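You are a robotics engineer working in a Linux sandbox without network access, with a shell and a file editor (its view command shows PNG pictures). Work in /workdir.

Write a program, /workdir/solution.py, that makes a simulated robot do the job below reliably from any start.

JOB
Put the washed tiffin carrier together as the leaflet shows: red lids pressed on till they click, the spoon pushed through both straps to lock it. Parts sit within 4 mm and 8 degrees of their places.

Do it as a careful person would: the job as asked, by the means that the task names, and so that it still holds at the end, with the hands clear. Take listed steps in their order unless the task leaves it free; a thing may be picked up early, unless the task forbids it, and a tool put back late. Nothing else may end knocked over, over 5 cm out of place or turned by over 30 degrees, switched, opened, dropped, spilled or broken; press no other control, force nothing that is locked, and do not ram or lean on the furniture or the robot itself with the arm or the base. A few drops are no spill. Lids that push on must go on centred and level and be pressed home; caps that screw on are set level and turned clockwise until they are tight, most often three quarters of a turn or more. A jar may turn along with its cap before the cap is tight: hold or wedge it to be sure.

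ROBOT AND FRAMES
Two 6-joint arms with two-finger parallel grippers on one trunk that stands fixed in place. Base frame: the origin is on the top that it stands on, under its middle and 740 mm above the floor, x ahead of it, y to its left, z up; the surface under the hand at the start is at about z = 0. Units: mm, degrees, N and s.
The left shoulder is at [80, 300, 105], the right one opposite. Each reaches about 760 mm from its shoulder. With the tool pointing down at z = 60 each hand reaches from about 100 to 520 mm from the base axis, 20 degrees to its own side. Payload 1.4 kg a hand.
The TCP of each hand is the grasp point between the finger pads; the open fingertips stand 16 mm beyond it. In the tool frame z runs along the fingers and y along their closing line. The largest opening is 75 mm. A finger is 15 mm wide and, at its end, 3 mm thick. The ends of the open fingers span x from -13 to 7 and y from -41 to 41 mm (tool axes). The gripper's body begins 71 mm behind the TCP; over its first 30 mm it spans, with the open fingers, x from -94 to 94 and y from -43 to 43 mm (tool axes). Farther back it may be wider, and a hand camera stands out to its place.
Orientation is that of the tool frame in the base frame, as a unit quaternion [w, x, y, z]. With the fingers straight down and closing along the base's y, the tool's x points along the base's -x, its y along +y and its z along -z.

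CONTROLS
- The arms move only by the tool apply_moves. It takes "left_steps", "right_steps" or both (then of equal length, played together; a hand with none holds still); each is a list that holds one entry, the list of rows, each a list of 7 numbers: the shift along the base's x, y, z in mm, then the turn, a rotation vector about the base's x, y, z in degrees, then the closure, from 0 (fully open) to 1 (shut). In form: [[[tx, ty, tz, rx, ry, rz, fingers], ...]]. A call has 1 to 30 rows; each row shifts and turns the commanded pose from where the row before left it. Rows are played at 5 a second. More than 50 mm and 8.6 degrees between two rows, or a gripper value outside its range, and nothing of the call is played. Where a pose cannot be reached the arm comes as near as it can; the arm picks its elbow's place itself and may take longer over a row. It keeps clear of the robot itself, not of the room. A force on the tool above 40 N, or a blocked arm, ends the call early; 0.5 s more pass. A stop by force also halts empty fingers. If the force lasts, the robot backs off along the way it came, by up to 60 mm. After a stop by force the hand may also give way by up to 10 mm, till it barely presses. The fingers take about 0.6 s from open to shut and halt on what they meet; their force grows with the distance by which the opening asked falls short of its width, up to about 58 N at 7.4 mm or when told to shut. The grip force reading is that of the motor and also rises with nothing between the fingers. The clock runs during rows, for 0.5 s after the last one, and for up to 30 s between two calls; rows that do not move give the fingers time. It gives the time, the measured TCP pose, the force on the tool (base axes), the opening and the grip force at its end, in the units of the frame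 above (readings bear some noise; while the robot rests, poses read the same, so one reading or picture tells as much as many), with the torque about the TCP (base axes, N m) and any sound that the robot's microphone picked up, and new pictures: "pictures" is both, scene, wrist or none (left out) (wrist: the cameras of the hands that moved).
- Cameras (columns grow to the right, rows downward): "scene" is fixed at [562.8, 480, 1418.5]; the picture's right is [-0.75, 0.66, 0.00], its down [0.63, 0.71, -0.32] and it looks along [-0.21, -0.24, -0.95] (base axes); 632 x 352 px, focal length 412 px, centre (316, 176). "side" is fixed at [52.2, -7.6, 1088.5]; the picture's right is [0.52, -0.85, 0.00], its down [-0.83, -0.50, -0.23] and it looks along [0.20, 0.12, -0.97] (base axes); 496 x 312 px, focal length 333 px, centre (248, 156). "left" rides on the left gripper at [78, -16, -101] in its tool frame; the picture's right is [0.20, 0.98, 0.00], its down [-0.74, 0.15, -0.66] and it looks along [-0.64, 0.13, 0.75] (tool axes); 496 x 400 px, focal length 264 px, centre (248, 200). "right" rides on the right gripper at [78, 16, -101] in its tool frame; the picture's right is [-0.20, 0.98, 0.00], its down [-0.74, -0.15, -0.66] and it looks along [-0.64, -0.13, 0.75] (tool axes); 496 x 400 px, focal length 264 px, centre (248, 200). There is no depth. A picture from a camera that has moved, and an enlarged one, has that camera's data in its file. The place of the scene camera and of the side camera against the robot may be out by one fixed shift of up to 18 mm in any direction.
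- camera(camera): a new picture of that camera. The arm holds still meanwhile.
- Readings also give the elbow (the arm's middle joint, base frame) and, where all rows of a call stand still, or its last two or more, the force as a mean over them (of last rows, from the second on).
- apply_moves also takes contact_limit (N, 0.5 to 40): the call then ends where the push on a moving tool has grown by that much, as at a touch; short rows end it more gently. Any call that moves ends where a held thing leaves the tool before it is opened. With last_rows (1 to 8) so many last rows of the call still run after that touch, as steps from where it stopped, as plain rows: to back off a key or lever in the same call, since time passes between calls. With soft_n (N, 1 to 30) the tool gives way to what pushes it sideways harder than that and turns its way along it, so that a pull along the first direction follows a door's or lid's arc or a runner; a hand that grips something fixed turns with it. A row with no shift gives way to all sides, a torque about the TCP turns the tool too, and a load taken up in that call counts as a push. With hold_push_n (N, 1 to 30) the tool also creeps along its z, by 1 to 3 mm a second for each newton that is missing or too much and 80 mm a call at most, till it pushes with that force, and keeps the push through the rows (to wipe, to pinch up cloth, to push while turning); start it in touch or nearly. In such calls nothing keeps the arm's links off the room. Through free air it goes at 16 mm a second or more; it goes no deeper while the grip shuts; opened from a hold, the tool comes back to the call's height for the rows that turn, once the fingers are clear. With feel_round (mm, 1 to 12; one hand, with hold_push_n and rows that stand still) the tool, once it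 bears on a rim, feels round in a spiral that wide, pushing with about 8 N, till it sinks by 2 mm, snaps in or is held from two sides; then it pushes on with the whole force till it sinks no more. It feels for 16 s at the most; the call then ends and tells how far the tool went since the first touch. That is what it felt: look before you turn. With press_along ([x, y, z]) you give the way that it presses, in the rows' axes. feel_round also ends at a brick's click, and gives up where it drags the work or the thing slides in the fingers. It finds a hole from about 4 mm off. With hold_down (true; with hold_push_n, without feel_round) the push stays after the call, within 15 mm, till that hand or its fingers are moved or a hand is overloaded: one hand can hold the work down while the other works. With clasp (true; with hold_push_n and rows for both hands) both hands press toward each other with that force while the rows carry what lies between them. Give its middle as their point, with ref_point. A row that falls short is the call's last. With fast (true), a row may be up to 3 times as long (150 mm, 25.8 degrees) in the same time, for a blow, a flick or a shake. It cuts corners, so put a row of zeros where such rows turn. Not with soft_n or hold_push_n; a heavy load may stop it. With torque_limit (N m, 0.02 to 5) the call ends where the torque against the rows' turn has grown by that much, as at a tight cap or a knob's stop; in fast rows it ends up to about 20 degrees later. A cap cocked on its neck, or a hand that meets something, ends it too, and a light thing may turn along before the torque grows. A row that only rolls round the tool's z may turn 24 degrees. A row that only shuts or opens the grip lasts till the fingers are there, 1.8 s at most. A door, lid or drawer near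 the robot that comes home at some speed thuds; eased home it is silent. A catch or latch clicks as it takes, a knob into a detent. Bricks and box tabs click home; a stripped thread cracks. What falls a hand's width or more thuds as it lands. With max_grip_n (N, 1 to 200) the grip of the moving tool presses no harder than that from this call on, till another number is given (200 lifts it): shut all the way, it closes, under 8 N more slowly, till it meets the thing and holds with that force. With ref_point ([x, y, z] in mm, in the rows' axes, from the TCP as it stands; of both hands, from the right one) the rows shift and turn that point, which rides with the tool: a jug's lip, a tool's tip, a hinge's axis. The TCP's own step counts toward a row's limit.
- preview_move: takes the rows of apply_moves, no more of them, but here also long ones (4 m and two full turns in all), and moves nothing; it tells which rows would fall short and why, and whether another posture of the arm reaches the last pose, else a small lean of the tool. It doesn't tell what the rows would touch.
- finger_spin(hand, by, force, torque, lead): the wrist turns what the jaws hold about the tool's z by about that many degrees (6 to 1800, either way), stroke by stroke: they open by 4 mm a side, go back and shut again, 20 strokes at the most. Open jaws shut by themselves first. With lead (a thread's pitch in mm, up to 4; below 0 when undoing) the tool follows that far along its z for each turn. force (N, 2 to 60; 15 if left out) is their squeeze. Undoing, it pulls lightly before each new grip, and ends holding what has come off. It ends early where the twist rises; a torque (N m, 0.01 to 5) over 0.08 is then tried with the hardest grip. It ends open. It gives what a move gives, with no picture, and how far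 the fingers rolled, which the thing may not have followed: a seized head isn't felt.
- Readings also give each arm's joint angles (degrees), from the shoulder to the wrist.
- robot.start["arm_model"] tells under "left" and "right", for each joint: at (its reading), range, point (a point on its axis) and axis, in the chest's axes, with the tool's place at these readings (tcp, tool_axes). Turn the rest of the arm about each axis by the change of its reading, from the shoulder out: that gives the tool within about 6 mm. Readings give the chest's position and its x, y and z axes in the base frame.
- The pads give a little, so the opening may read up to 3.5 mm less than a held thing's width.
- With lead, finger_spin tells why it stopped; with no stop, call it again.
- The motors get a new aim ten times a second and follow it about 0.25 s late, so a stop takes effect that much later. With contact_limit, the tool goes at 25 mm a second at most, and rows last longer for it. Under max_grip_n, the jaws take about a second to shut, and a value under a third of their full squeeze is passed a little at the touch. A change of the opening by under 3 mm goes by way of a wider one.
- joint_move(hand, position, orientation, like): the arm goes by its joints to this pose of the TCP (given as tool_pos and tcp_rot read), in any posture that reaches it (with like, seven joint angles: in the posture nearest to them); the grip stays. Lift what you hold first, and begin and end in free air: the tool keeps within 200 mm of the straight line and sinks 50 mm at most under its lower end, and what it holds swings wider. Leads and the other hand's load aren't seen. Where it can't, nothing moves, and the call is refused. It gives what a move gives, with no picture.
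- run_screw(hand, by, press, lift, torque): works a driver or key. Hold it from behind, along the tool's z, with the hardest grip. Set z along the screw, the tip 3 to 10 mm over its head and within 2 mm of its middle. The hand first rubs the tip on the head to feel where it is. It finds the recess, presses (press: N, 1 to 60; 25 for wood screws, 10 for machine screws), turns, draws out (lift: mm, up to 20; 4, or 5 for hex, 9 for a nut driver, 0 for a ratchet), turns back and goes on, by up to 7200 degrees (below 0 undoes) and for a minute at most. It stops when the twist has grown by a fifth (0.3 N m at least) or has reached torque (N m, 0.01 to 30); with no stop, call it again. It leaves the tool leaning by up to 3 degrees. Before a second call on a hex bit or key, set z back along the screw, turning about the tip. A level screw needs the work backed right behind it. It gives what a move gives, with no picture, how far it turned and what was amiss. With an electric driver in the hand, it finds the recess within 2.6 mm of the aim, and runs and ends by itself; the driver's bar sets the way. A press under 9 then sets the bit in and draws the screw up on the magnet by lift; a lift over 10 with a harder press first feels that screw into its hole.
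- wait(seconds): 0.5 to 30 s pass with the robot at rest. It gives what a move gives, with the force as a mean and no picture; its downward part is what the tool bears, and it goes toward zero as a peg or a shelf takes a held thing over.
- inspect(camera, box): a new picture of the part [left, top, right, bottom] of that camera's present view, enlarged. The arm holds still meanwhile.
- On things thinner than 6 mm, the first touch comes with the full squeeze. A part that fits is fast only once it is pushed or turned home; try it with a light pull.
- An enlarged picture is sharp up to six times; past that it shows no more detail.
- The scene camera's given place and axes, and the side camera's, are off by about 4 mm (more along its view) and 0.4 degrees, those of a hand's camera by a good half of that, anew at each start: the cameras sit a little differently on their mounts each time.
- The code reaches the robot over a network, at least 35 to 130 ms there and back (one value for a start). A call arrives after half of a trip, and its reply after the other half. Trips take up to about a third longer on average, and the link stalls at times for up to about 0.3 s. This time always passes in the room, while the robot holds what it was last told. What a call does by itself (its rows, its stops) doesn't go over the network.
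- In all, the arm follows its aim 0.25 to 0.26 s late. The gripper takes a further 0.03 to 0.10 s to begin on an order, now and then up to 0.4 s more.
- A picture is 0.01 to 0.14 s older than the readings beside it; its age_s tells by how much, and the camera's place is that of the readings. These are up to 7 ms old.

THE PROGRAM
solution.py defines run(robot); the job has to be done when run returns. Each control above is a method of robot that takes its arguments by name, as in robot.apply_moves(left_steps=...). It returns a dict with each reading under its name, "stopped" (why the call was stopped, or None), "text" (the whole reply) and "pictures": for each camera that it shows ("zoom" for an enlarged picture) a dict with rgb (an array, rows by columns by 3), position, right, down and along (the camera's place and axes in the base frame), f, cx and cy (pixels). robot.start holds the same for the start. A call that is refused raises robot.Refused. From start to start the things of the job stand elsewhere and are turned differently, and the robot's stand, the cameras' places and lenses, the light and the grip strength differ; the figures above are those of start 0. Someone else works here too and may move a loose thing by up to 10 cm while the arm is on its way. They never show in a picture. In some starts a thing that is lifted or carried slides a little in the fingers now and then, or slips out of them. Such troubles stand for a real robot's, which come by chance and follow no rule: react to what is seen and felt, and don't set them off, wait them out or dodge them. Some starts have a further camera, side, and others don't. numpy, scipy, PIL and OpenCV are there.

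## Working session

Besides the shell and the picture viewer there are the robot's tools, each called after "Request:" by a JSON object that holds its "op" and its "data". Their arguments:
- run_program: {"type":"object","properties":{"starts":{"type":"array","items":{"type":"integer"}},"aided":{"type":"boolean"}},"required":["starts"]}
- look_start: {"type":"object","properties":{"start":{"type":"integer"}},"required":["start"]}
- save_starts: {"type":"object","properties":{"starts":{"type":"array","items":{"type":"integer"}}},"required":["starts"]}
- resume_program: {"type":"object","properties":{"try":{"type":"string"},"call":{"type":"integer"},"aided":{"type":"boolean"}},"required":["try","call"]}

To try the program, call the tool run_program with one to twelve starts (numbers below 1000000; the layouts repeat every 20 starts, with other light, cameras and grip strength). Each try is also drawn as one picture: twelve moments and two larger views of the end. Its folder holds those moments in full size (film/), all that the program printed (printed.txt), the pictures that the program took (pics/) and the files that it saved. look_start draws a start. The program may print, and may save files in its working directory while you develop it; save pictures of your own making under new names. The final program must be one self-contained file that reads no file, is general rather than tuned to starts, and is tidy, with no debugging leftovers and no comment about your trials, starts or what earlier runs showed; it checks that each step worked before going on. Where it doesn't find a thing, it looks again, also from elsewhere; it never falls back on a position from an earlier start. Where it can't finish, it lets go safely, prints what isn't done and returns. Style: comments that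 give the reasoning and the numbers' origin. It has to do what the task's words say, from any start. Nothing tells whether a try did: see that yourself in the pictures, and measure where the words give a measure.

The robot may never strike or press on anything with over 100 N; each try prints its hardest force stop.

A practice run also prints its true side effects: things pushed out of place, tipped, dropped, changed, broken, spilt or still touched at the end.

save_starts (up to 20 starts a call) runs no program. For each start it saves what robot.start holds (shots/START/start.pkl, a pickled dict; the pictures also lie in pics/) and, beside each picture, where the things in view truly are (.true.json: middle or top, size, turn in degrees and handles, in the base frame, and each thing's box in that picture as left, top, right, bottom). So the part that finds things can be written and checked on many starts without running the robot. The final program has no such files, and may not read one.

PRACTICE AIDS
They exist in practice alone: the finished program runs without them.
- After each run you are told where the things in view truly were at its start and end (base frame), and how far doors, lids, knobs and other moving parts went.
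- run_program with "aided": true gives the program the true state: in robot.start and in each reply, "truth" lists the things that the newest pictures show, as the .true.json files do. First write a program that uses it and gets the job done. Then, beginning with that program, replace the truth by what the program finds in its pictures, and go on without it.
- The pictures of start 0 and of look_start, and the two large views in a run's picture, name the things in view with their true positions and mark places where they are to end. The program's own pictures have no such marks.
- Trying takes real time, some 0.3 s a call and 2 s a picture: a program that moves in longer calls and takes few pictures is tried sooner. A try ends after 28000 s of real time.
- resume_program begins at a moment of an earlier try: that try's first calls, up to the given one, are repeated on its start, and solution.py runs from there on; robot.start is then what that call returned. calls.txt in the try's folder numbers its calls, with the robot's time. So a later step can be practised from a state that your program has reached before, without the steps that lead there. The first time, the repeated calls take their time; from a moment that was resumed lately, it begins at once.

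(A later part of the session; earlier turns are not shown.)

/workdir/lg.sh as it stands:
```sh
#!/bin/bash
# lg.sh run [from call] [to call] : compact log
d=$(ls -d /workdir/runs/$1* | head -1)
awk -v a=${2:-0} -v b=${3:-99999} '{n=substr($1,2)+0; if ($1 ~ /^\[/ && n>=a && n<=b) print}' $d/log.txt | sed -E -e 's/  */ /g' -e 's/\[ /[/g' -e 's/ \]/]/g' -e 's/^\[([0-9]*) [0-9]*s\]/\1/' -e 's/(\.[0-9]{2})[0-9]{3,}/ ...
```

View /workdir/tmp/a.png

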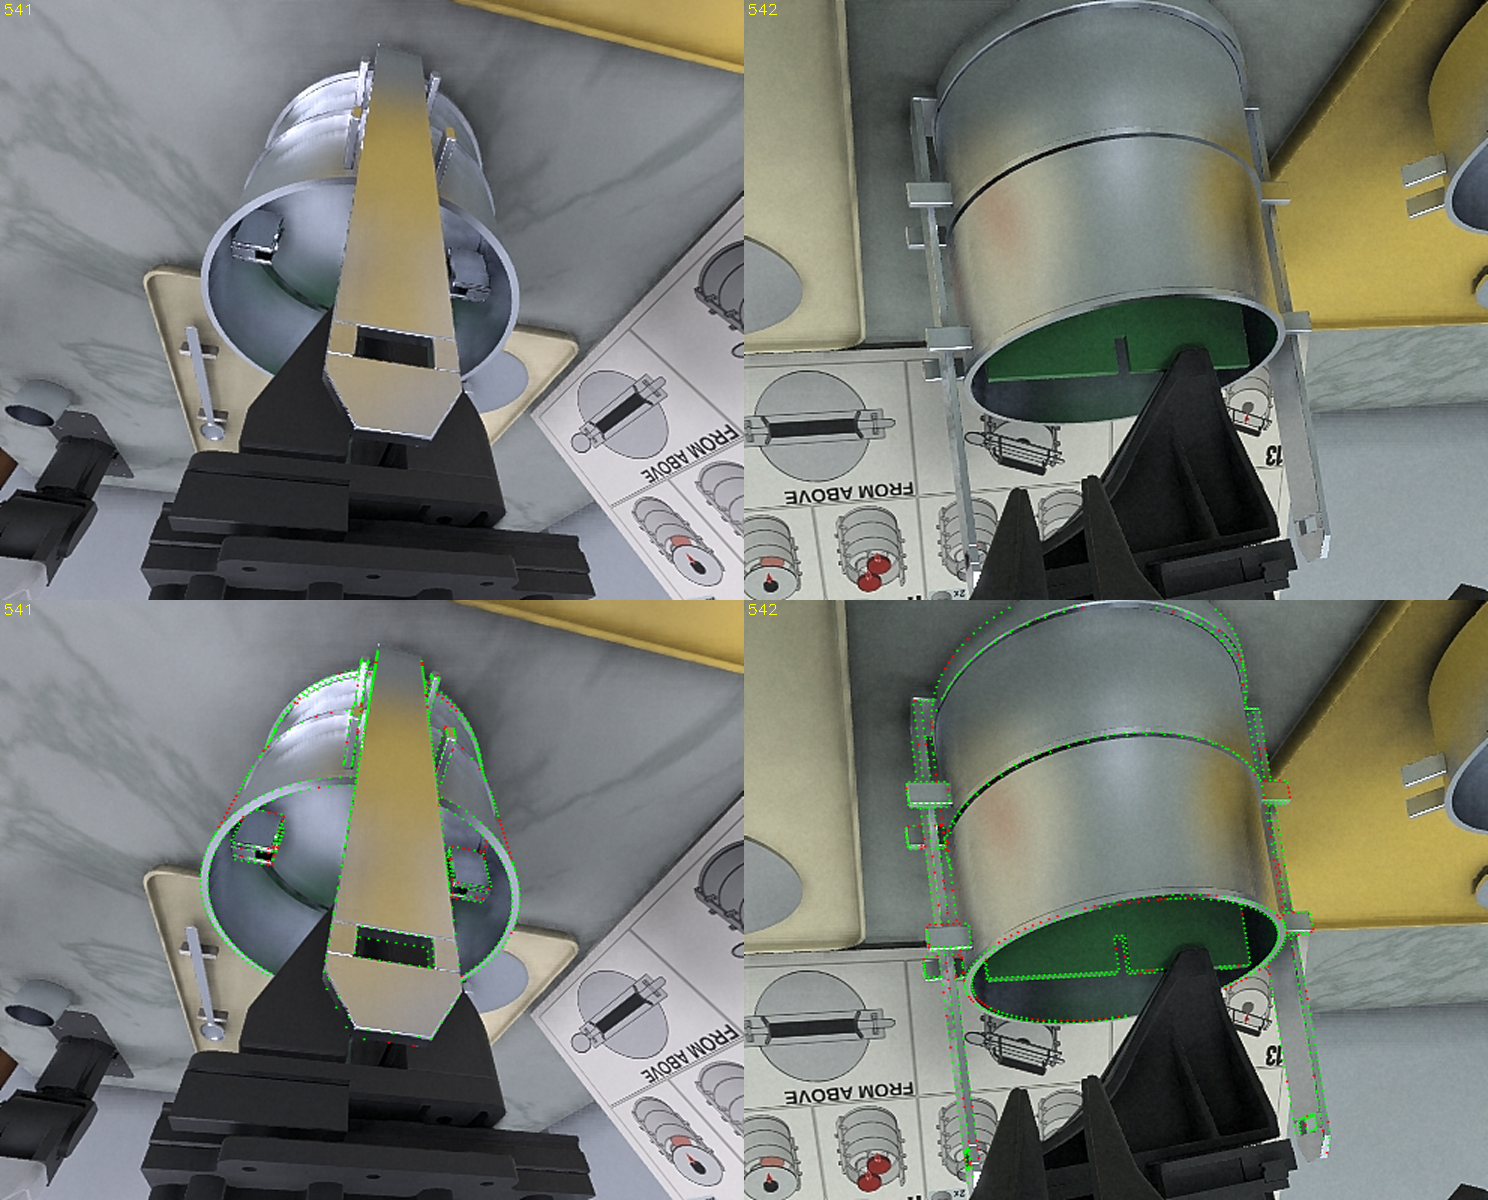

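```bash
cd /workdir && W=150 ./lg.sh 025_start34 1195 1262 | cut -c1-130 | grep -v "glide.*F \[-\?[0-6]\. -\?[0-6]\. -\?[0-6]\.\] $"; echo; W=150 ./lg.sh 025_start36 1005 1166 | cut -c1-130 | grep -v "glide.*F \[-\?[0-6]\. -\?[0-6]\. -\?[0-6]\.\] $" | grep -v "knobbed\|frame:\|handle:"
```

```text
1196 see 1196 knobbed lid: OK 0.79/1/234 0.82/1/232 [0.2 0.1 0.7 0.1 -0.1 -0.] sd [1.1 1.2 1.]
1196 see 1196 frame: OK 0.88/1/235 [-0.6 -0.5 -0.3 -0.1 0.1 0.1] sd [0.9 0.8 0.5]
1196 way 1 0 12.0
1199 see 1199 handle: OK 0.68/1/299 0.70/0/296 [-0. 0. 0.1 -0.1 -0. -0.] sd [0.5 0.2 0.3]
1205 see 1205 handle: OK 0.65/0/298 0.66/0/296 [-0.1 0.1 0.1 -0. 0. 0.] sd [0.4 0.1 0.2]
1205 see 1205 knobbed lid: OK 0.97/1/46 [-0.2 -0.7 1.3 0.2 -0.1 0.] sd [1.8 1.8 1.6]
1217 see 1217 handle: NO 0.61/1/278 0.63/1/275 [-2.7 0.1 0.2 -0.2 0.1 0.1] sd [0.3 0.1 0.2]
1217 see 1217 knobbed lid: OK 0.90/3/69 [-0.2 -1. 0.7 0.4 0.6 -0.] sd [1.6 1.6 1.4]
1219 TROUBLE the handle isn't seen in the hand
1220 PLACE right handle
1222 see 1222 handle: OK 0.72/0/299 0.74/0/295 [0. 0. 0.1 -0. -0. 0.] sd [0.3 0.1 0.2]
1222 way 1 0 12.0
1225 see 1225 knobbed lid: OK 0.81/2/230 0.83/1/231 [0.9 0.9 0.5 0.2 -0. -0.1] sd [1. 1.2 1.1]
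1225 see 1225 frame: OK 0.86/0/260 [-0. -0.1 0.1 0. 0. -0.] sd [0.9 0.6 0.4]
1225 way 1 0 12.0
1228 see 1228 handle: OK 0.69/0/298 0.68/0/296 [-0. 0. 0. -0. -0. 0.] sd [0.3 0.1 0.1]
1228 see 1228 knobbed lid: OK 0.95/1/44 [-0.5 -0.6 1. 0. -0.2 0.] sd [1.6 1.6 1.4]
1234 glide r z=197.8 miss [-0.5 -0.2 -1.8] 0.4 F [-5. -7. -6.] 
1235 glide r z=186.8 miss [0.1 0.2 2.2] 0.8 F [6. 8. 5.] 
1237 see 1237 handle: OK 0.65/0/298 0.66/0/294 [0. 0. 0. -0. -0. 0.] sd [0.3 0.1 0.1]
1237 see 1237 knobbed lid: OK 0.99/1/45 [-0.8 -0.3 0.4 0.1 0. 0.] sd [1.6 1.6 1.4]
1238 glide r z=186.8 miss [0.9 1.6 1.6] 0.7 F [6. 7. 4.] 
1240 glide r z=186.8 miss [-1.4 -0.6 -3.] 0.4 F [-5. -7. -6.] 
1244 glide r z=184.8 miss [-0.1 1.5 4.4] 0.9 F [5. 7. 3.] 
1247 glide r z=178.8 miss [-0.6 1. 1.2] 0.5 F [6. 7. 4.] 
1250 see 1250 handle: NO 0.60/0/276 0.61/1/279 [-4.2 0.6 -0. 0.6 -0.1 0.4] sd [0.2 0.1 0.1]
1250 see 1250 knobbed lid: OK 0.96/4/65 [-0. -1.6 0.5 0.5 0.5 -0.] sd [1.7 1.7 1.5]
1252 glide r z=197.8 miss [-0.5 -0.8 -4.8] 1.1 F [-6. -7. -6.] 
1252 TROUBLE the handle isn't seen in the hand
1253 PLACE right handle
1255 see 1255 handle: OK 0.73/0/299 0.75/0/297 [0. -0. 0. -0. -0. -0.] sd [0.2 0.1 0.1]
1255 way 1 0 12.0
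1258 see 1258 handle: OK 0.72/1/298 0.74/0/295 [0.1 0. -0.1 0. -0. 0.1] sd [0.2 0.1 0.1]

1012 glide r z=158.8 miss [-1.1 -0.7 -2.8] 0.4 F [3. 2. 7.] 
1014 enter 3 0 False [-0.76 1.27 0.52 0.11]
1020 after True [-0.13 0.94 0.23 0.02]
1020 truth carrying handle [300.0, 1.0, 191.0] 89.0 1 [162.0, 219.0] belief [301.44 0.35 162.65] -90.4
1020 PUT spoon cpu 127 MB 256
1020 fetch spoon right lack 5.97 seat [7.61 7.69] [186.85 -242.17 14.29] tilt 17.99 [85.28 -0. 10.88]
1020 move spoon right 0.64 [233.91 -135.42 11.2] 130.07 2
1020 PICK right spoon
1024 see 1024 spoon: OK 0.96/0/149 [-0. 0.7 -0.8 0. -0. -0.1] sd [1.7 1.9 5.]
1031 see 1031 spoon: OK 0.99/1/156 [-0.6 0. 0.3 0. 0. 0.] sd [1.1 0.7 1.5]
1036 width 8.0
1036 PLACE right spoon
1038 see 1038 spoon: OK 0.97/10/77 0.99/6/78 [-4.3 0.8 -2.8 1.1 2.2 0.3] sd [1.8 1.2 1.3]
1038 way 0 0 5.38
1042 see 1042 spoon: OK 0.97/1/79 [0.7 0.2 -0.8 0.4 0.1 0.1] sd [1.3 0.2 1.]
1048 see 1048 spoon: OK 0.96/1/78 [0.3 -0.2 0.2 0.1 0.4 0.1] sd [1.2 0.2 0.9]
1059 see 1059 spoon: OK 0.95/8/151 [6.7 0.2 -1.1 0. -0.3 0.] sd [3.1 3. 0.8]
1059 after True [-0.31 6.18 0.18 0.03]
1059 fetch spoon left lack 0.0 seat [7.59 7.78] [231.94 -133.27 10.9] tilt 17.99 [85.28 -0. 10.88]
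1059 PICK left spoon
1064 see 1064 spoon: OK 0.89/9/197 [-0.3 -0.5 -1.6 -0.1 -0.8 -0.4] sd [1.5 1.1 0.9]
1070 see 1070 spoon: OK 0.89/8/198 [0.3 -0.3 -1.2 0. -0.5 -0.3] sd [0.8 0.6 0.7]
1078 width 25.2
1078 PLACE left spoon
1080 see 1080 spoon: OK 0.87/14/172 0.92/5/175 [-3.7 -0.2 1.2 -1. -1.3 -0.1] sd [1.7 4.3 2.5]
1080 way 1 -7 10.19
1084 way 1 -7 10.16
1085 watch 12 1.15
1088 see 1088 spoon: OK 0.72/2/173 0.79/3/188 [-1.2 -0.1 -0.5 0.3 -0. -0.] sd [0.9 0.2 0.5]
1089 see 1089 spoon: OK 0.78/4/105 0.83/1/103 [-0.3 0.1 -0.5 -0. -0.3 0.1] sd [0.9 1. 0.6]
1093 see 1093 spoon: OK 0.71/2/177 0.79/1/185 [-0. -0.2 -0.2 0. -0. 0.1] sd [0.6 0.1 0.3]
1094 see 1094 spoon: OK 0.86/1/114 [0.1 -0.3 0.4 0.2 -0.1 -0.1] sd [0.7 0.8 0.4]
1102 see 1102 spoon: OK 0.74/1/179 0.81/1/182 [-0.1 -0.1 -0.2 0.1 -0. 0.1] sd [0.5 0.1 0.2]
1103 see 1103 spoon: OK 0.78/3/121 0.95/50/104 [-0.9 -0.4 -0.2 0.1 -0.1 -0.1] sd [0.7 0.7 0.4]
1103 enter 156.2 0 False [149.47 1.19 5.45 0.03]
1106 see 1106 spoon: OK 0.66/0/168 0.79/6/155 [-0.1 -0. -0. 0.1 -0. 0.] sd [0.4 0.1 0.2]
1107 see 1107 spoon: OK 0.78/2/132 0.96/51/100 [0.6 0. 0.3 0. -0. -0.] sd [0.6 0.5 0.3]
1110 see 1110 spoon: OK 0.66/1/155 0.83/4/135 [-2.5 -1.2 -5.2 -1.7 -4.4 0.9] sd [0.4 0.1 0.2]
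1111 see 1111 spoon: NO 0.66/35/118 0.97/59/101 [1.9 -19.4 -2.3 15.5 1.2 12.5] sd [2.1 0.5 0.8]
1114 see 1114 spoon: OK 0.75/5/145 0.82/0/123 [-0.2 0.2 0.3 -0.1 0.8 -0.2] sd [2. 0.2 0.8]
1115 see 1115 spoon: OK 0.69/6/168 0.89/34/139 [2. 0.1 1.4 0.2 0.4 -0.1] sd [1.7 0.4 0.6]
1118 see 1118 spoon: OK 0.60/1/146 0.71/1/135 [2.9 -0.3 -1.8 0.1 -2.3 0.4] sd [0.7 0.1 0.3]
1119 see 1119 spoon: OK 0.70/19/173 0.93/36/141 [1.3 0. 1.1 0.7 1. -0.2] sd [1.5 0.4 0.7]
1122 see 1122 spoon: OK 0.51/2/149 0.66/14/83 [-4.6 -1.2 -13. 0.3 -14.2 1.4] sd [0.6 0.2 0.2]
1123 see 1123 spoon: OK 0.30/21/100 0.69/23/79 [4.1 -14.9 3.9 9.1 8.4 8.3] sd [2.7 0.4 0.7]
1126 see 1126 spoon: OK 0.60/3/164 0.70/3/179 [0.8 -0. 4.6 -0.8 4.2 0.2] sd [1. 3. 0.4]
1127 see 1127 spoon: OK 0.62/30/169 0.87/28/111 [-3.1 -11. -9.7 10.3 -4.2 7.1] sd [2.1 0.4 0.8]
1130 see 1130 spoon: NO 0.42/5/137 0.54/19/69 [-1.8 3.9 7.8 -4.1 6.4 -1.2] sd [1.6 4.1 0.4]
1131 see 1131 spoon: OK 0.39/9/151 0.72/14/69 [1.4 -5.7 -10.6 5.5 -6.5 3.8] sd [1.6 4.2 0.5]
1133 see 1133 spoon: NO 0.41/10/75 0.55/10/80 [-5. 4.6 0.5 2.1 -3.7 0.2] sd [0.8 1.9 0.5]
1134 see 1134 spoon: OK 0.64/5/53 0.68/13/50 [-0.2 -2.5 -0.8 0.1 -0.4 1.6] sd [0.6 1.9 0.4]
1146 see 1146 spoon: NO 0.47/14/59 [-0.1 1.6 -0.1 0.1 0.1 0.5] sd [0.7 1.3 0.3]
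1147 see 1147 spoon: NO 0.42/7/129 0.52/24/41 [9.2 -14.8 -16.2 4.1 -11.3 7.9] sd [0.9 1.4 0.5]
1155 TROUBLE the left arm can't reach that far
1158 PLACE left spoon
1160 see 1160 spoon: NO 0.53/8/71 [0.1 2.3 0.3 0.4 0.1 -0.4] sd [0.7 1.3 0.3]
1161 TROUBLE the spoon sits badly in the hand
1161 TROUBLE there is no place to put the spoon down
1161 PLACE left spoon
1163 see 1163 spoon: NO 0.52/8/71 [0. 2.3 0.5 0.4 0.1 -0.4] sd [0.7 1.3 0.3]
1163 TROUBLE the spoon sits badly in the hand
1163 TROUBLE there is no place to put the spoon down
1163 PLACE left spoon
1165 see 1165 spoon: NO 0.55/10/72 [0.1 2.9 0.7 0.5 0.1 -0.8] sd [0.7 1.3 0.3]
1165 TROUBLE the spoon sits badly in the hand
1165 TROUBLE there is no place to put the spoon down
1165 PLACE left spoon
```

```bash
cd /workdir && wc -l src/*.py && cat src/a_geometry.py src/b_shapes0.py src/b_shapes1.py
```

```text
   161 src/a_geometry.py
   217 src/b_shapes0.py
   210 src/b_shapes1.py
   231 src/c_vision.py
   107 src/d_kinds.py
    72 src/d_overview.py
   188 src/d_planning0.py
   170 src/d_tracking.py
    82 src/e_arm.py
   283 src/f_cell.py
   218 src/g_finding.py
   488 src/h_handling.py
   134 src/i_job.py
    93 src/z_debug.py
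  2654 total
import contextlib
import copy
import functools
import itertools

import cv2
import numpy as np
from scipy.spatial import ConvexHull
from scipy.spatial.transform import Rotation

# ======================================================================================
# Poses (4 x 4 matrices) and the arms' kinematics
# ======================================================================================


def rotation(vector):
    return Rotation.from_rotvec(np.radians(vector)).as_matrix()


def rotation_vector(matrix):
    return np.degrees(Rotation.from_matrix(matrix[..., :3, :3]).as_rotvec())


def pose(place=(0, 0, 0), turn=(0, 0, 0)):
    """A pose from a place and a rotation vector (or a rotation matrix)."""
    result = np.eye(4)
    result[:3, :3] = turn if np.ndim(turn) == 2 else rotation(turn)
    result[:3, 3] = place
    return result


def upright(x, y, z, yaw=0.0):
    return pose((x, y, z), (0, 0, yaw))


def shifted(frame, shift):
    """The pose moved along the axes of the frame that it is given in."""
    result = frame.copy()
    result[..., :3, 3] += shift
    return result


def nudged(frame, step):
    """The pose after a small step (shift, rotation vector) in its own axes."""
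    return frame @ pose(step[:3], step[3:])


def step_between(a, b):
    """The step that nudges pose a into pose b."""
    relative = inverse(a) @ b
    return np.concatenate([relative[:3, 3], rotation_vector(relative)])


def inverse(frame):
    return np.linalg.inv(frame)


def carry(frame, points):
    """Points given in the axes of a pose (or of a stack of poses), in the outer axes."""
    points = np.asarray(points, float)
    if frame.ndim == 2:
        return points @ frame[:3, :3].T + frame[:3, 3]
    return points @ np.swapaxes(frame[..., :3, :3], -1, -2) + frame[..., None, :3, 3]


def yaw_of(frame):
    return np.degrees(np.arctan2(frame[1, 0], frame[0, 0]))


def lean_of(frame):
    return np.degrees(np.arccos(np.clip(frame[2, 2], -1, 1)))


def wrapped(angle, period=360.0):
    return (angle + period / 2) % period - period / 2


def unit(vectors):
    vectors = np.asarray(vectors, float)
    return vectors / (np.linalg.norm(vectors, axis=-1, keepdims=True) + 1e-12)


def norm(vectors):
    return np.sqrt(np.einsum("...i,...i", vectors, vectors))


SIDE = {"left": 1, "right": -1}
# The arm's measures, read off robot.start["arm_model"] (mm and degrees).
SHOULDER_OFFSET, UPPER_ARM, FOREARM, WRIST_LINK = 20.0, 264.0, 252.2, 74.0
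ELBOW_STRAIGHT = 13.76  # the elbow's reading when upper arm and forearm are in line
TCP_FROM_WRIST = np.array([44.1, 0.0, 166.3])  # in the tool's axes, from where joints 5 and 6 cross
JOINT_LOW = np.array([-148, -88, ELBOW_STRAIGHT + 8, -88, 2, -118.0])
JOINT_HIGH = np.array([173, 118, 175, 88, 178, 118.0])
UP = np.array([0.0, 0.0, 1.0])


def arm_foot(side):
    """The point of joint 1's axis at the shoulder's height."""
    return np.array([60.0, 300.0 * side, 105.0])


def arm_points(side, joints):
    """Shoulder, elbow, joint 4, wrist centre and the tool's pose for joint angles (or a stack)."""
    q = np.radians(np.moveaxis(np.asarray(joints, float), -1, 0))[..., None]
    out = np.cos(q[0]) * [1, 0, 0] + np.sin(-side * q[0]) * [0, 1, 0]
    across = np.cross(UP, out)

    def pitched(angle):
        return np.sin(angle) * out + np.cos(angle) * UP

    link, swing, roll = pitched(q[1] + q[2] + q[3]), side * (q[4] - np.pi / 2), -side * q[5]
    shoulder = arm_foot(side) + SHOULDER_OFFSET * out
    elbow = shoulder + UPPER_ARM * pitched(q[1])
    knuckle = elbow + FOREARM * pitched(q[1] + q[2] - np.radians(ELBOW_STRAIGHT))
    wrist = knuckle + WRIST_LINK * link
    z = np.cos(swing) * link + np.sin(swing) * across
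    unrolled = np.cross(across, link)
    x = np.cos(roll) * unrolled + np.sin(roll) * np.cross(z, unrolled)
    tool = np.zeros(z.shape[:-1] + (4, 4))
    tool[..., :3, :3] = np.stack([x, np.cross(z, x), z], axis=-1)
    tool[..., :3, 3] = wrist + tool[..., :3, :3] @ TCP_FROM_WRIST
    tool[..., 3, 3] = 1
    return shoulder, elbow, knuckle, wrist, tool


def tool_pose(side, joints):
    return arm_points(side, joints)[4]


def joints_for(side, tool):
    """The elbow-up joint angles for a tool pose (or a stack); NaN where it is too far."""
    wrist = tool[..., :3, 3] - tool[..., :3, :3] @ TCP_FROM_WRIST - arm_foot(side)
    out = unit(wrist * [1, 1, 0])
    across = np.cross(UP, out)
    x, z = tool[..., :3, 0], tool[..., :3, 2]
    swing = np.arcsin(np.clip((z * across).sum(-1), -1, 1))
    pitch = np.arctan2((z * out).sum(-1), z[..., 2]) % (2 * np.pi)
    reach = (wrist * out).sum(-1) - SHOULDER_OFFSET - WRIST_LINK * np.sin(pitch)
    rise = wrist[..., 2] - WRIST_LINK * np.cos(pitch)
    cosine = (reach ** 2 + rise ** 2 - UPPER_ARM ** 2 - FOREARM ** 2) / (2 * UPPER_ARM * FOREARM)
    bend = np.where(np.abs(cosine) <= 1, np.arccos(np.clip(cosine, -1, 1)), np.nan)
    q2 = np.arctan2(reach, rise) - np.arctan2(FOREARM * np.sin(bend), UPPER_ARM + FOREARM * np.cos(bend))
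    q3 = bend + np.radians(ELBOW_STRAIGHT)
    unrolled = np.cross(across, np.sin(pitch)[..., None] * out + np.cos(pitch)[..., None] * UP)
    roll = np.arctan2((x * np.cross(z, unrolled)).sum(-1), (x * unrolled).sum(-1))
    heading = np.arctan2(out[..., 1], out[..., 0])
    return np.degrees(np.stack([-side * heading, q2, q3, pitch - q2 - q3, np.pi / 2 + side * swing, -side * roll], -1))


def joint_room(joints):
    """Degrees left to the nearest joint limit; below zero where a pose is out of reach."""
    return np.nan_to_num(np.minimum(joints - JOINT_LOW, JOINT_HIGH - joints).min(axis=-1), nan=-99)


def hand_turn(heading, tilt):
    """The tool's pose at the origin with a level closing line.

    `heading` is the compass direction from the camera to the fingers; a positive `tilt` points the
    fingers that way, which lowers the camera.
    """
    return pose(turn=rotation((0, 0, heading)) @ rotation((0, 180 - tilt, 0)))

# ======================================================================================
# Solids and shapes: what hides things, what a hand may bump into, which edges a part shows
# ======================================================================================


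def corners(xs, ys, zs):
    return np.array(list(itertools.product(xs, ys, zs)), float)


def bounds_of(points, margin=0.0):
    return np.array([points.min(axis=0) - margin, points.max(axis=0) + margin])


def segment_gap(points, a, b):
    """Distance from points to the line from a to b."""
    share = ((points - a) * (b - a)).sum(-1) / (((b - a) ** 2).sum(-1) + 1e-9)
    return norm(points - a - np.clip(share, 0, 1)[..., None] * (b - a))


class Tube:
    """A thin upright wall, closed below if it has a floor and above if it has a roof."""

    def __init__(self, radius, low, high, floor=False, roof=False, at=(0, 0)):
        self.radius, self.low, self.high, self.at = radius, low, high, np.array([*at, 0.0])
        self.levels = [level for level, closed in ((low, floor), (high, roof)) if closed]
        self.bounds = np.array([[-radius, -radius, low], [radius, radius, high]]) + self.at

    def distance(self, points):
        out, z = np.hypot(points[:, 0] - self.at[0], points[:, 1] - self.at[1]) - self.radius, points[:, 2]
        gap = np.hypot(out, z - np.clip(z, self.low, self.high))
        for level in self.levels:
            gap = np.minimum(gap, np.hypot(np.maximum(out, 0), z - level))
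        return gap

    def hides(self, points, eye):
        start = points - self.at
        ray = unit(eye - points)
        a = (ray[:, :2] ** 2).sum(1) + 1e-9
        b = (start[:, :2] * ray[:, :2]).sum(1)
        square = b * b - a * ((start[:, :2] ** 2).sum(1) - self.radius ** 2)
        hidden = np.zeros(len(points), bool)
        length = norm(eye - points)
        for sign in (-1, 1):
            reach = (-b + sign * np.sqrt(np.maximum(square, 0))) / a
            level = start[:, 2] + reach * ray[:, 2]
            hidden |= (square > 0) & (reach > 0.3) & (reach < length) & (level > self.low) & (level < self.high)
        for level in self.levels:
            reach = (level - start[:, 2]) / np.where(np.abs(ray[:, 2]) < 1e-6, 1e-6, ray[:, 2])
            spot = start[:, :2] + reach[:, None] * ray[:, :2]
            hidden |= (reach > 0.3) & (reach < length) & (norm(spot) < self.radius)
        return hidden


class Hull:
    """The convex solid round some corner points, grown by a margin."""

    def __init__(self, points, margin=0.0):
        planes = np.unique(ConvexHull(points).equations.round(6), axis=0)
        self.normals, self.offsets = planes[:, :3], planes[:, 3] - margin
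        self.bounds = bounds_of(np.asarray(points, float), margin)

    def distance(self, points):
        """Below zero inside. Outside, the farthest face and the bounds each give a safe estimate."""
        faces = (self.normals @ points.T + self.offsets[:, None]).max(axis=0)
        return np.where(faces > 0, np.maximum(faces, norm(points - np.clip(points, *self.bounds))), faces)

    def hides(self, points, eye):
        near = points @ self.normals.T + self.offsets
        far = eye @ self.normals.T + self.offsets
        share = near / np.where(np.abs(near - far) < 1e-9, 1e-9, near - far)
        enter = np.where(near > far, share, -np.inf).max(axis=1)
        leave = np.where(near <= far, share, np.inf).min(axis=1)
        return np.maximum(enter, 0) < np.minimum(leave, 1)


class Rod:
    """A round bar with rounded ends."""

    def __init__(self, a, b, radius):
        self.a, self.b, self.radius = np.array(a, float), np.array(b, float), radius
        self.bounds = bounds_of(np.array([self.a, self.b]), radius)

    def distance(self, points):
        return segment_gap(points, self.a, self.b) - self.radius

    def hides(self, points, eye):
        ray, axis, start = unit(eye - points), self.b - self.a, points - self.a
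        square = axis - ray * (ray @ axis)[:, None]  # the part of the axis that lies across the ray
        share = np.clip((start * square).sum(1) / ((square ** 2).sum(1) + 1e-9), 0, 1)
        return segment_gap(self.a + share[:, None] * axis, points + 0.1 * self.radius * ray, eye) < self.radius


class Placed:
    """A solid that stands at a pose."""

    def __init__(self, solid, frame):
        self.inner, self.frame, self.back = solid, frame, inverse(frame)
        self.bounds = bounds_of(carry(frame, corners(*solid.bounds.T)))

    def distance(self, points):
        return self.inner.distance(carry(self.back, points))

    def hides(self, points, eye):
        return self.inner.hides(carry(self.back, points), carry(self.back, eye))


class Shape:
    """Edge points with their tangents and labels, and the solids of a part, in its own axes."""

    def __init__(self, *solids):
        self.points, self.tangents = np.zeros((0, 3)), np.zeros((0, 3))
        self.labels = np.zeros(0, "U8")
        self.solids, self.contours = list(solids), []

    def _add(self, points, tangents, label):
        self.points = np.vstack([self.points, points])
        self.tangents = np.vstack([self.tangents, tangents])
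        self.labels = np.append(self.labels, [label] * len(points))
        return self

    def circle(self, radius, z, label, at=(0, 0), spacing=3.0):
        angle = np.linspace(0, 2 * np.pi, int(2 * np.pi * radius / spacing), endpoint=False)
        ring = np.stack([np.cos(angle), np.sin(angle), 0 * angle], axis=1)
        return self._add(ring * radius + [*at, z], np.cross(UP, ring), label)

    def line(self, *ends, label, spacing=3.0):
        for a, b in zip(np.array(ends, float), np.array(ends[1:], float)):
            count = max(1, round(norm(b - a) / spacing))
            share = (np.arange(count)[:, None] + 0.5) / count
            self._add(a + share * (b - a), np.tile(unit(b - a), (count, 1)), label)
        return self

    def block(self, xs, ys, zs, label, spacing=3.0, shortest=4.0):
        """A box with those of its edges that are long enough to be seen as lines."""
        for a, b in itertools.combinations(corners(xs, ys, zs), 2):
            if (a != b).sum() == 1 and norm(b - a) >= shortest:
                self.line(a, b, label=label, spacing=spacing)
        return self.box(xs, ys, zs)

    def box(self, xs, ys, zs):
        """A solid box, a trifle small so that it doesn't hide the edges that lie on it."""
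        return self.solid(Hull(corners(xs, ys, zs), -0.15))

    def flank(self, a, b, radius, label, spacing=3.0):
        """The two outlines of a round bar from a to b; where they lie depends on the eye."""
        a, b = np.array(a, float), np.array(b, float)
        axis = unit(b - a)

        def draw(shape, eye):
            toward = (eye - a) - axis * ((eye - a) @ axis)
            share = radius / max(norm(toward), 1.01 * radius)
            for side in (-1, 1):
                out = radius * (share * unit(toward) + side * np.sqrt(1 - share ** 2) * np.cross(axis, unit(toward)))
                shape.line(a + out, b + out, label=label, spacing=spacing)

        self.contours.append(draw)
        return self

    def oval(self, middle, radii, label):
        """The outline of an ellipsoid: a ball's, stretched by the three radii."""
        angle = np.linspace(0, 2 * np.pi, 37)[:, None]

        def draw(shape, eye):
            eye = (eye - middle) / radii
            u, v = np.linalg.svd([eye])[2][1:]
            ring = eye / (eye @ eye) + np.sqrt(max(1 - 1 / (eye @ eye), 0.01)) * (np.cos(angle) * u + np.sin(angle) * v)
            shape.line(*(middle + ring * radii), label=label)

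        self.contours.append(draw)
        return self

    def solid(self, *solids):
        self.solids += solids
        return self

    def include(self, other, frame=np.eye(4)):
        """Take in the fixed edges and the solids of another shape that stands at this pose."""
        self.points = np.vstack([self.points, carry(frame, other.points)])
        self.tangents = np.vstack([self.tangents, other.tangents @ frame[:3, :3].T])
        self.labels = np.append(self.labels, other.labels)
        return self.solid(Placed(other, frame)) if other.solids else self

    def bounds(self):
        return bounds_of(np.vstack([solid.bounds for solid in self.solids]))

    def distance(self, points):
        return functools.reduce(np.minimum, (solid.distance(points) for solid in self.solids))

    def hides(self, points, eye):
        hidden = np.zeros(len(points), bool)
        for solid in self.solids:
            hidden[~hidden] = solid.hides(points[~hidden], eye)
        return hidden

    def edges_seen_from(self, eye):
        seen = Shape()._add(self.points, self.tangents, "")
        seen.labels = self.labels
        for draw in self.contours:
            draw(seen, eye)
        keep = ~self.hides(seen.points, eye)
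        return seen.points[keep], seen.tangents[keep], seen.labels[keep]


def balls_round(solid, slack):
    """Balls (x, y, z, radius) that cover a solid and stand out of it by about `slack`."""
    axes = [np.linspace(low, high, int((high - low) / slack * 1.5) + 2) for low, high in solid.bounds.T]
    grid = np.stack(np.meshgrid(*axes), axis=-1).reshape(-1, 3)
    depth = -solid.distance(grid)
    order = np.argsort(-depth)[:(depth > -slack / 3).sum()]
    grid, depth, balls = grid[order], depth[order], []
    while len(grid):
        balls.append([*grid[0], depth[0] + slack])
        left = norm(grid - grid[0]) > depth[0] + 1.4 * slack
        grid, depth = grid[left], depth[left]
    return np.array(balls)

# ======================================================================================
# The parts, the room and the hand. All measures are in mm and were taken from close-up
# pictures. A part's origin is the middle of its foot, and its x runs along the strap line.
# ======================================================================================

BOTH = (-1, 1)
STRAP_IN, STRAP_OUT, STRAP_TOP = 65.3, 68.0, 184.0
WINDOW_LOW, WINDOW_HIGH = 167.0, 173.0
TIN_RADIUS, TIN_INSIDE = 60.0, 57.4
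TIN_FOOT, TIN_FLOOR = 5.0, 4.0  # the narrow foot that nests in the tier below; the floor's level
WELL_TIN, DEEP_TIN = 48.0, 57.0  # heights
WELL = 29.5  # the two wells lie this far to either side of the strap line
POT_HEIGHT, POT_LID_HEIGHT, POT_LID_SKIRT = 30.0, 10.5, 7.0
DIVIDER_HEIGHT, GROOVE_TOP = 28.0, 30.0
TRAY_FLOOR, TRAY_RIM, SPOON_REST = 4.0, 10.0, 10.0


def frame_shape():
    shape = Shape(Tube(59.9, 0, 7.5), Tube(58.6, 3.8, 7.5, floor=True))
    shape.circle(60.3, 7.7, "ring").circle(58.3, 7.7, "ring").circle(60.3, 0, "ring")
    for end in BOTH:
        xs = (end * STRAP_IN, end * STRAP_OUT)
        for x in xs:
            shape.line((x, -10, 4), (x, -10, 176), (x, -5, STRAP_TOP), (x, 5, STRAP_TOP), (x, 10, 176), (x, 10, 4),
                       label="strap")
            shape.line(*[(x, y, z) for y, z in ((-6, WINDOW_LOW), (6, WINDOW_LOW), (6, WINDOW_HIGH),
                                                (-6, WINDOW_HIGH), (-6, WINDOW_LOW))], label="window", spacing=1.5)
        for side in BOTH:
            shape.line((end * 60, side * 10, 4), (end * STRAP_OUT, side * 10, 4), label="foot", spacing=1.5)
        shape.box(xs, (-10, 10), (0, WINDOW_LOW)).box(xs, (-10, -6), (166, 174)).box(xs, (6, 10), (166, 174))
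        tip = np.vstack([corners(xs, (-10, 10), (WINDOW_HIGH, 176)), corners(xs, (-5, 5), [STRAP_TOP])])
        shape.solid(Hull(tip, -0.15))
    return shape


def tin_shape(height):
    """A tin with a pair of prongs on either side, which ride down the straps."""
    shape = Shape(Tube(TIN_RADIUS - 0.4, TIN_FOOT + 0.2, height - 0.15, floor=False),
                  Tube(TIN_INSIDE + 0.3, TIN_FLOOR - 0.5, height - 0.15, floor=True))
    shape.circle(TIN_RADIUS, height, "rim").circle(TIN_INSIDE, height, "rim")
    shape.circle(55.2, 2.5, "floor", spacing=6).circle(TIN_RADIUS, TIN_FOOT, "wall", spacing=6)
    shape.flank((0, 0, TIN_FOOT + 1), (0, 0, height - 1), TIN_RADIUS, "wall")
    for end, side in itertools.product(BOTH, BOTH):
        shape.block((end * 58.7, end * 73), (side * 12.3, side * 14.7), (height - 14, height - 6), "prong", 2)
    return shape


def well_tin_shape():
    shape = tin_shape(WELL_TIN)
    for side in BOTH:
        shape.circle(24.7, 5.5, "inner", (0, side * WELL), 4).circle(26.5, 5.5, "inner", (0, side * WELL), 4)
    return shape


def deep_tin_shape():
    """Each groove is two cheeks with a stop between them; the long divider's lie on the strap line."""
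    shape = tin_shape(DEEP_TIN)
    for yaw, mouth in ((0, 46), (90, 40), (180, 46), (270, 40)):
        groove = Shape().box((mouth + 7.2, 57), (-2.2, 2.2), (TIN_FLOOR, GROOVE_TOP))
        for side in BOTH:
            groove.block((mouth, 57), (side * 2.2, side * 4.6), (TIN_FLOOR, GROOVE_TOP), "inner")
        shape.include(groove, upright(0, 0, 0, yaw))
    return shape


def pot_shape():
    shape = Shape(Tube(22.1, 1.7, POT_HEIGHT - 0.2, floor=True))
    shape.circle(22.5, POT_HEIGHT, "rim", spacing=2).circle(21.3, POT_HEIGHT, "rim", spacing=2)
    return shape.circle(22.5, 1.5, "wall").flank((0, 0, 2), (0, 0, POT_HEIGHT - 1), 22.5, "wall", 2)


def pot_lid_shape():
    shape = Shape(Tube(25.6, 0.1, POT_LID_HEIGHT - 0.2, roof=True))
    shape.circle(26, POT_LID_HEIGHT, "rim", spacing=2).circle(26, 0, "rim", spacing=2)
    return shape.flank((0, 0, 1), (0, 0, POT_LID_HEIGHT - 1), 26, "wall", 2)


def lid_shape(radius, low, high, knob, knob_low, knob_high, top):
    """A disc with a knob, whose upright side runs from knob_low to knob_high."""
    shape = Shape(Tube(radius - 0.3, low + 0.1, high - 0.2, roof=True), Tube(knob - 0.3, high, knob_high - 0.1, roof=True),
                  Tube(knob - 1.6, high, top - 0.1, roof=True))
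    shape.circle(radius, high, "rim").circle(radius, low, "rim")
    shape.circle(knob, knob_low, "knob", spacing=1.5).circle(knob, knob_high, "knob", spacing=1.5)
    return shape.flank((0, 0, knob_low), (0, 0, knob_high), knob, "knob", 1.5)


def divider_shape(length, notch_up):
    half, top = length / 2, DIVIDER_HEIGHT
    open_edge, shut_edge = (top, 0) if notch_up else (0, top)
    outline = [(-half, shut_edge), (half, shut_edge), (half, open_edge), (2.1, open_edge), (2.1, top / 2),
               (-2.1, top / 2), (-2.1, open_edge), (-half, open_edge), (-half, shut_edge)]
    shape = Shape().box((-half, half), (-1.5, 1.5), (shut_edge, top / 2))
    for side in BOTH:
        shape.line(*[(x, side * 1.5, z) for x, z in outline], label="rim", spacing=2)
        shape.box((side * 2.1, side * half), (-1.5, 1.5), (0, top))
    return shape


def handle_shape():
    shape = Shape(Placed(Tube(7.7, -46, 46, floor=True, roof=True), pose((0, 0, 48), (0, 90, 0))))
    shape.flank((-46, 0, 48), (46, 0, 48), 8, "bar").block((-75.5, 75.5), (-16, 16), (0, 4), "plate", shortest=5)
    for end in BOTH:
        slot = [(63.7, -11.3), (70, -11.3), (70, 11.3), (63.7, 11.3), (63.7, -11.3)]
        shape.line(*[(end * x, y, 4) for x, y in slot], label="slot", spacing=2)
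        shape.include(Shape().circle(8, 0, "bar", spacing=2), pose((end * 46, 0, 48), (0, 90, 0)))
        for side in BOTH:
            leg = [(end * 50, side * 13, 4), (end * 50, side * 13, 19), (end * 44, side * 2, 44)]
            for a, b in zip(leg, leg[1:]):
                shape.flank(a, b, 2, "leg", 5).solid(Rod(a, b, 1.6))
    return shape


SPOON_TIP, SPOON_NECK, SPOON_BOWL = -100.5, 50.0, 80.5  # along the spoon; its weight lies short of the neck
SHAFT = 2.4  # its thickness


def spoon_shape():
    """The spoon's x runs along the middle of its shaft, from the tip to the bowl."""
    shape, edge = Shape(), [(SPOON_TIP, 0), (SPOON_TIP, 2), (-96.5, 4.5), (15, 4.5), (61, 3)]
    for side, face in itertools.product(BOTH, BOTH):
        shape.line(*[(x, side * y, face * SHAFT / 2) for x, y in edge], label="shaft")
    shape.solid(Hull([(x, side * y, face * SHAFT / 2) for x, y in edge for side in BOTH for face in BOTH], -0.15))
    middle, radii = np.array([SPOON_BOWL, 0, 0]), np.array([20, 13.5, 3])
    return shape.oval(middle, radii, "bowl").solid(Hull(middle + radii * unit(corners(*[(-2, -1, 1, 2)] * 3))))


def finger_shape(side):
    """One finger, with y = 0 at its pad: a flat fin that is straight on the camera's side."""
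    sections = [(16, -5, 3), (-14, -34, 8), (-37, -62, 17.5), (-44, -94, 20.5), (-56, -94, 25.5), (-72, -94, 25.5)]
    rings = [corners((7, far), (0, side * thickness), [z]) for z, far, thickness in sections]
    return Shape(*[Hull(np.vstack(rings[a:b])) for a, b in ((0, 2), (1, 3), (2, 6))])


def finger_edges(opening, side):
    """What a hand's own camera sees of its fingers; the two differ a little at their roots."""
    shape = Shape()
    outer = {-1: [(6, 25.3, -55.9), (6.1, 25.2, -64)], 1: [(5.6, 23.6, -50.8), (4.6, 24.6, -71)]}
    inner = [(5, 0, 12.9), (-5.1, 0, 12.8), (-20, 0.2, -4), (-36.7, 1.4, -22), (-49.4, 2.3, -36)]
    for finger in BOTH:
        for edge in ([(6, 0, 12.9), (6, 2.7, 12.9), (6.2, 7.5, -14.1)] + outer[finger], inner):
            shape.line(*[(x, side * finger * (opening / 2 + y), z) for x, y, z in edge], label="finger")
    return shape


def camera_mount(side):
    """The hand camera's pose in the tool's axes, as the robot's description gives it."""
    axes = [[0.2031 * side, -0.7384, -0.6431], [0.9792, 0.1534 * side, 0.133 * side], [0, -0.6567, 0.7542]]
    return pose((78, -16.3 * side, -101), Rotation.from_matrix(axes).as_matrix())


RAIL = Hull(corners((-94, 12), (-43, 43), (-86, -66)))


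def palm_shape(side):
    """The rail, the motors and the camera on its stalk."""
    camera = (84, -16 * side, -110)
    shape = Shape(RAIL).box((-94, -73), (-30, 30), (-100, -82))
    return shape.solid(Rod((-44, 0, -110), (-44, 0, -166), 35), Rod((-20, 0, -114), camera, 6), Rod(camera, camera, 17))


def holder_shape():
    """The two cheeks between which a divider stands."""
    return Shape().box((-20, 20), (1.8, 6), (0, 11)).box((-20, 20), (-6, -1.8), (0, 11))


def rests_shape():
    """The two blocks on which the spoon lies, in the spoon's axes."""
    zs = (-SPOON_REST, -SHAFT / 2)
    return Shape().box((-63, -57), (-15, 15), zs).box((52, 58), (-15, 15), zs)


def tray_shape(x, y):
    """A tray that reaches this far from its middle; its corners are rounded."""
    shape = Shape().box((-x, x), (-y, y), (0, TRAY_FLOOR))
    for side in BOTH:
        for inward in (0, 3):
            shape.line(*corners([side * (x - inward)], (20 - y, y - 20), [TRAY_RIM]), label="rim", spacing=10)
            shape.line(*corners((20 - x, x - 20), [side * (y - inward)], [TRAY_RIM]), label="rim", spacing=10)
        shape.box((side * (x - 4), side * x), (-y, y), (0, TRAY_RIM)).box((-x, x), (side * (y - 4), side * y), (0, TRAY_RIM))
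    return shape


# The work corner, from the middle of the leaflet's foot: the leaflet (A3, leaning back by 25
# degrees), the three walls, the table's free edge, and the point midway between the two trays.
# The corner is told from the trays, so the side walls are taken 10 mm nearer than they are.
LEAFLET = np.array([(0, -210, 0), (0, 210, 0), (125, 210, 268), (125, -210, 268)], float)
WALL_AHEAD, WALL_ASIDE, TABLE_EDGE = 200.0, 590.0, -620.0
BETWEEN_TRAYS = np.array([-180.0, -10.0, 0.0])


def room_shape():
    far = 2000
    shape = Shape(Hull(np.vstack([LEAFLET, LEAFLET * (1, 1, 0) + (10, 0, 0)]), -0.15))
    shape.box((-far, far), (-far, far), (-100, 0)).box((WALL_AHEAD, far), (-far, far), (0, far))
    for side in BOTH:
        shape.box((-far, far), (side * WALL_ASIDE, side * far), (0, far))
    return shape


POLE_ZONE = Rod((0, 0, 60), (-110, 0, 540), 46)  # the robot keeps its arms this far from its own pole


def stand_solids():
    """The robot's camera pole, which leans back, and the arms' feet, in the base frame."""
    solids = [Tube(52, 0, 40, roof=True), Rod((0, 0, 0), (0, 0, 100), 40), Rod((0, 0, 60), (-110, 0, 540), 28)]
    for side in BOTH:
        solids += [Hull(corners((24, 96), (side * 200, side * 400), (0, 20))),
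                   Tube(45, 0, 60, roof=True, at=(60, side * 300))]
    return solids
```

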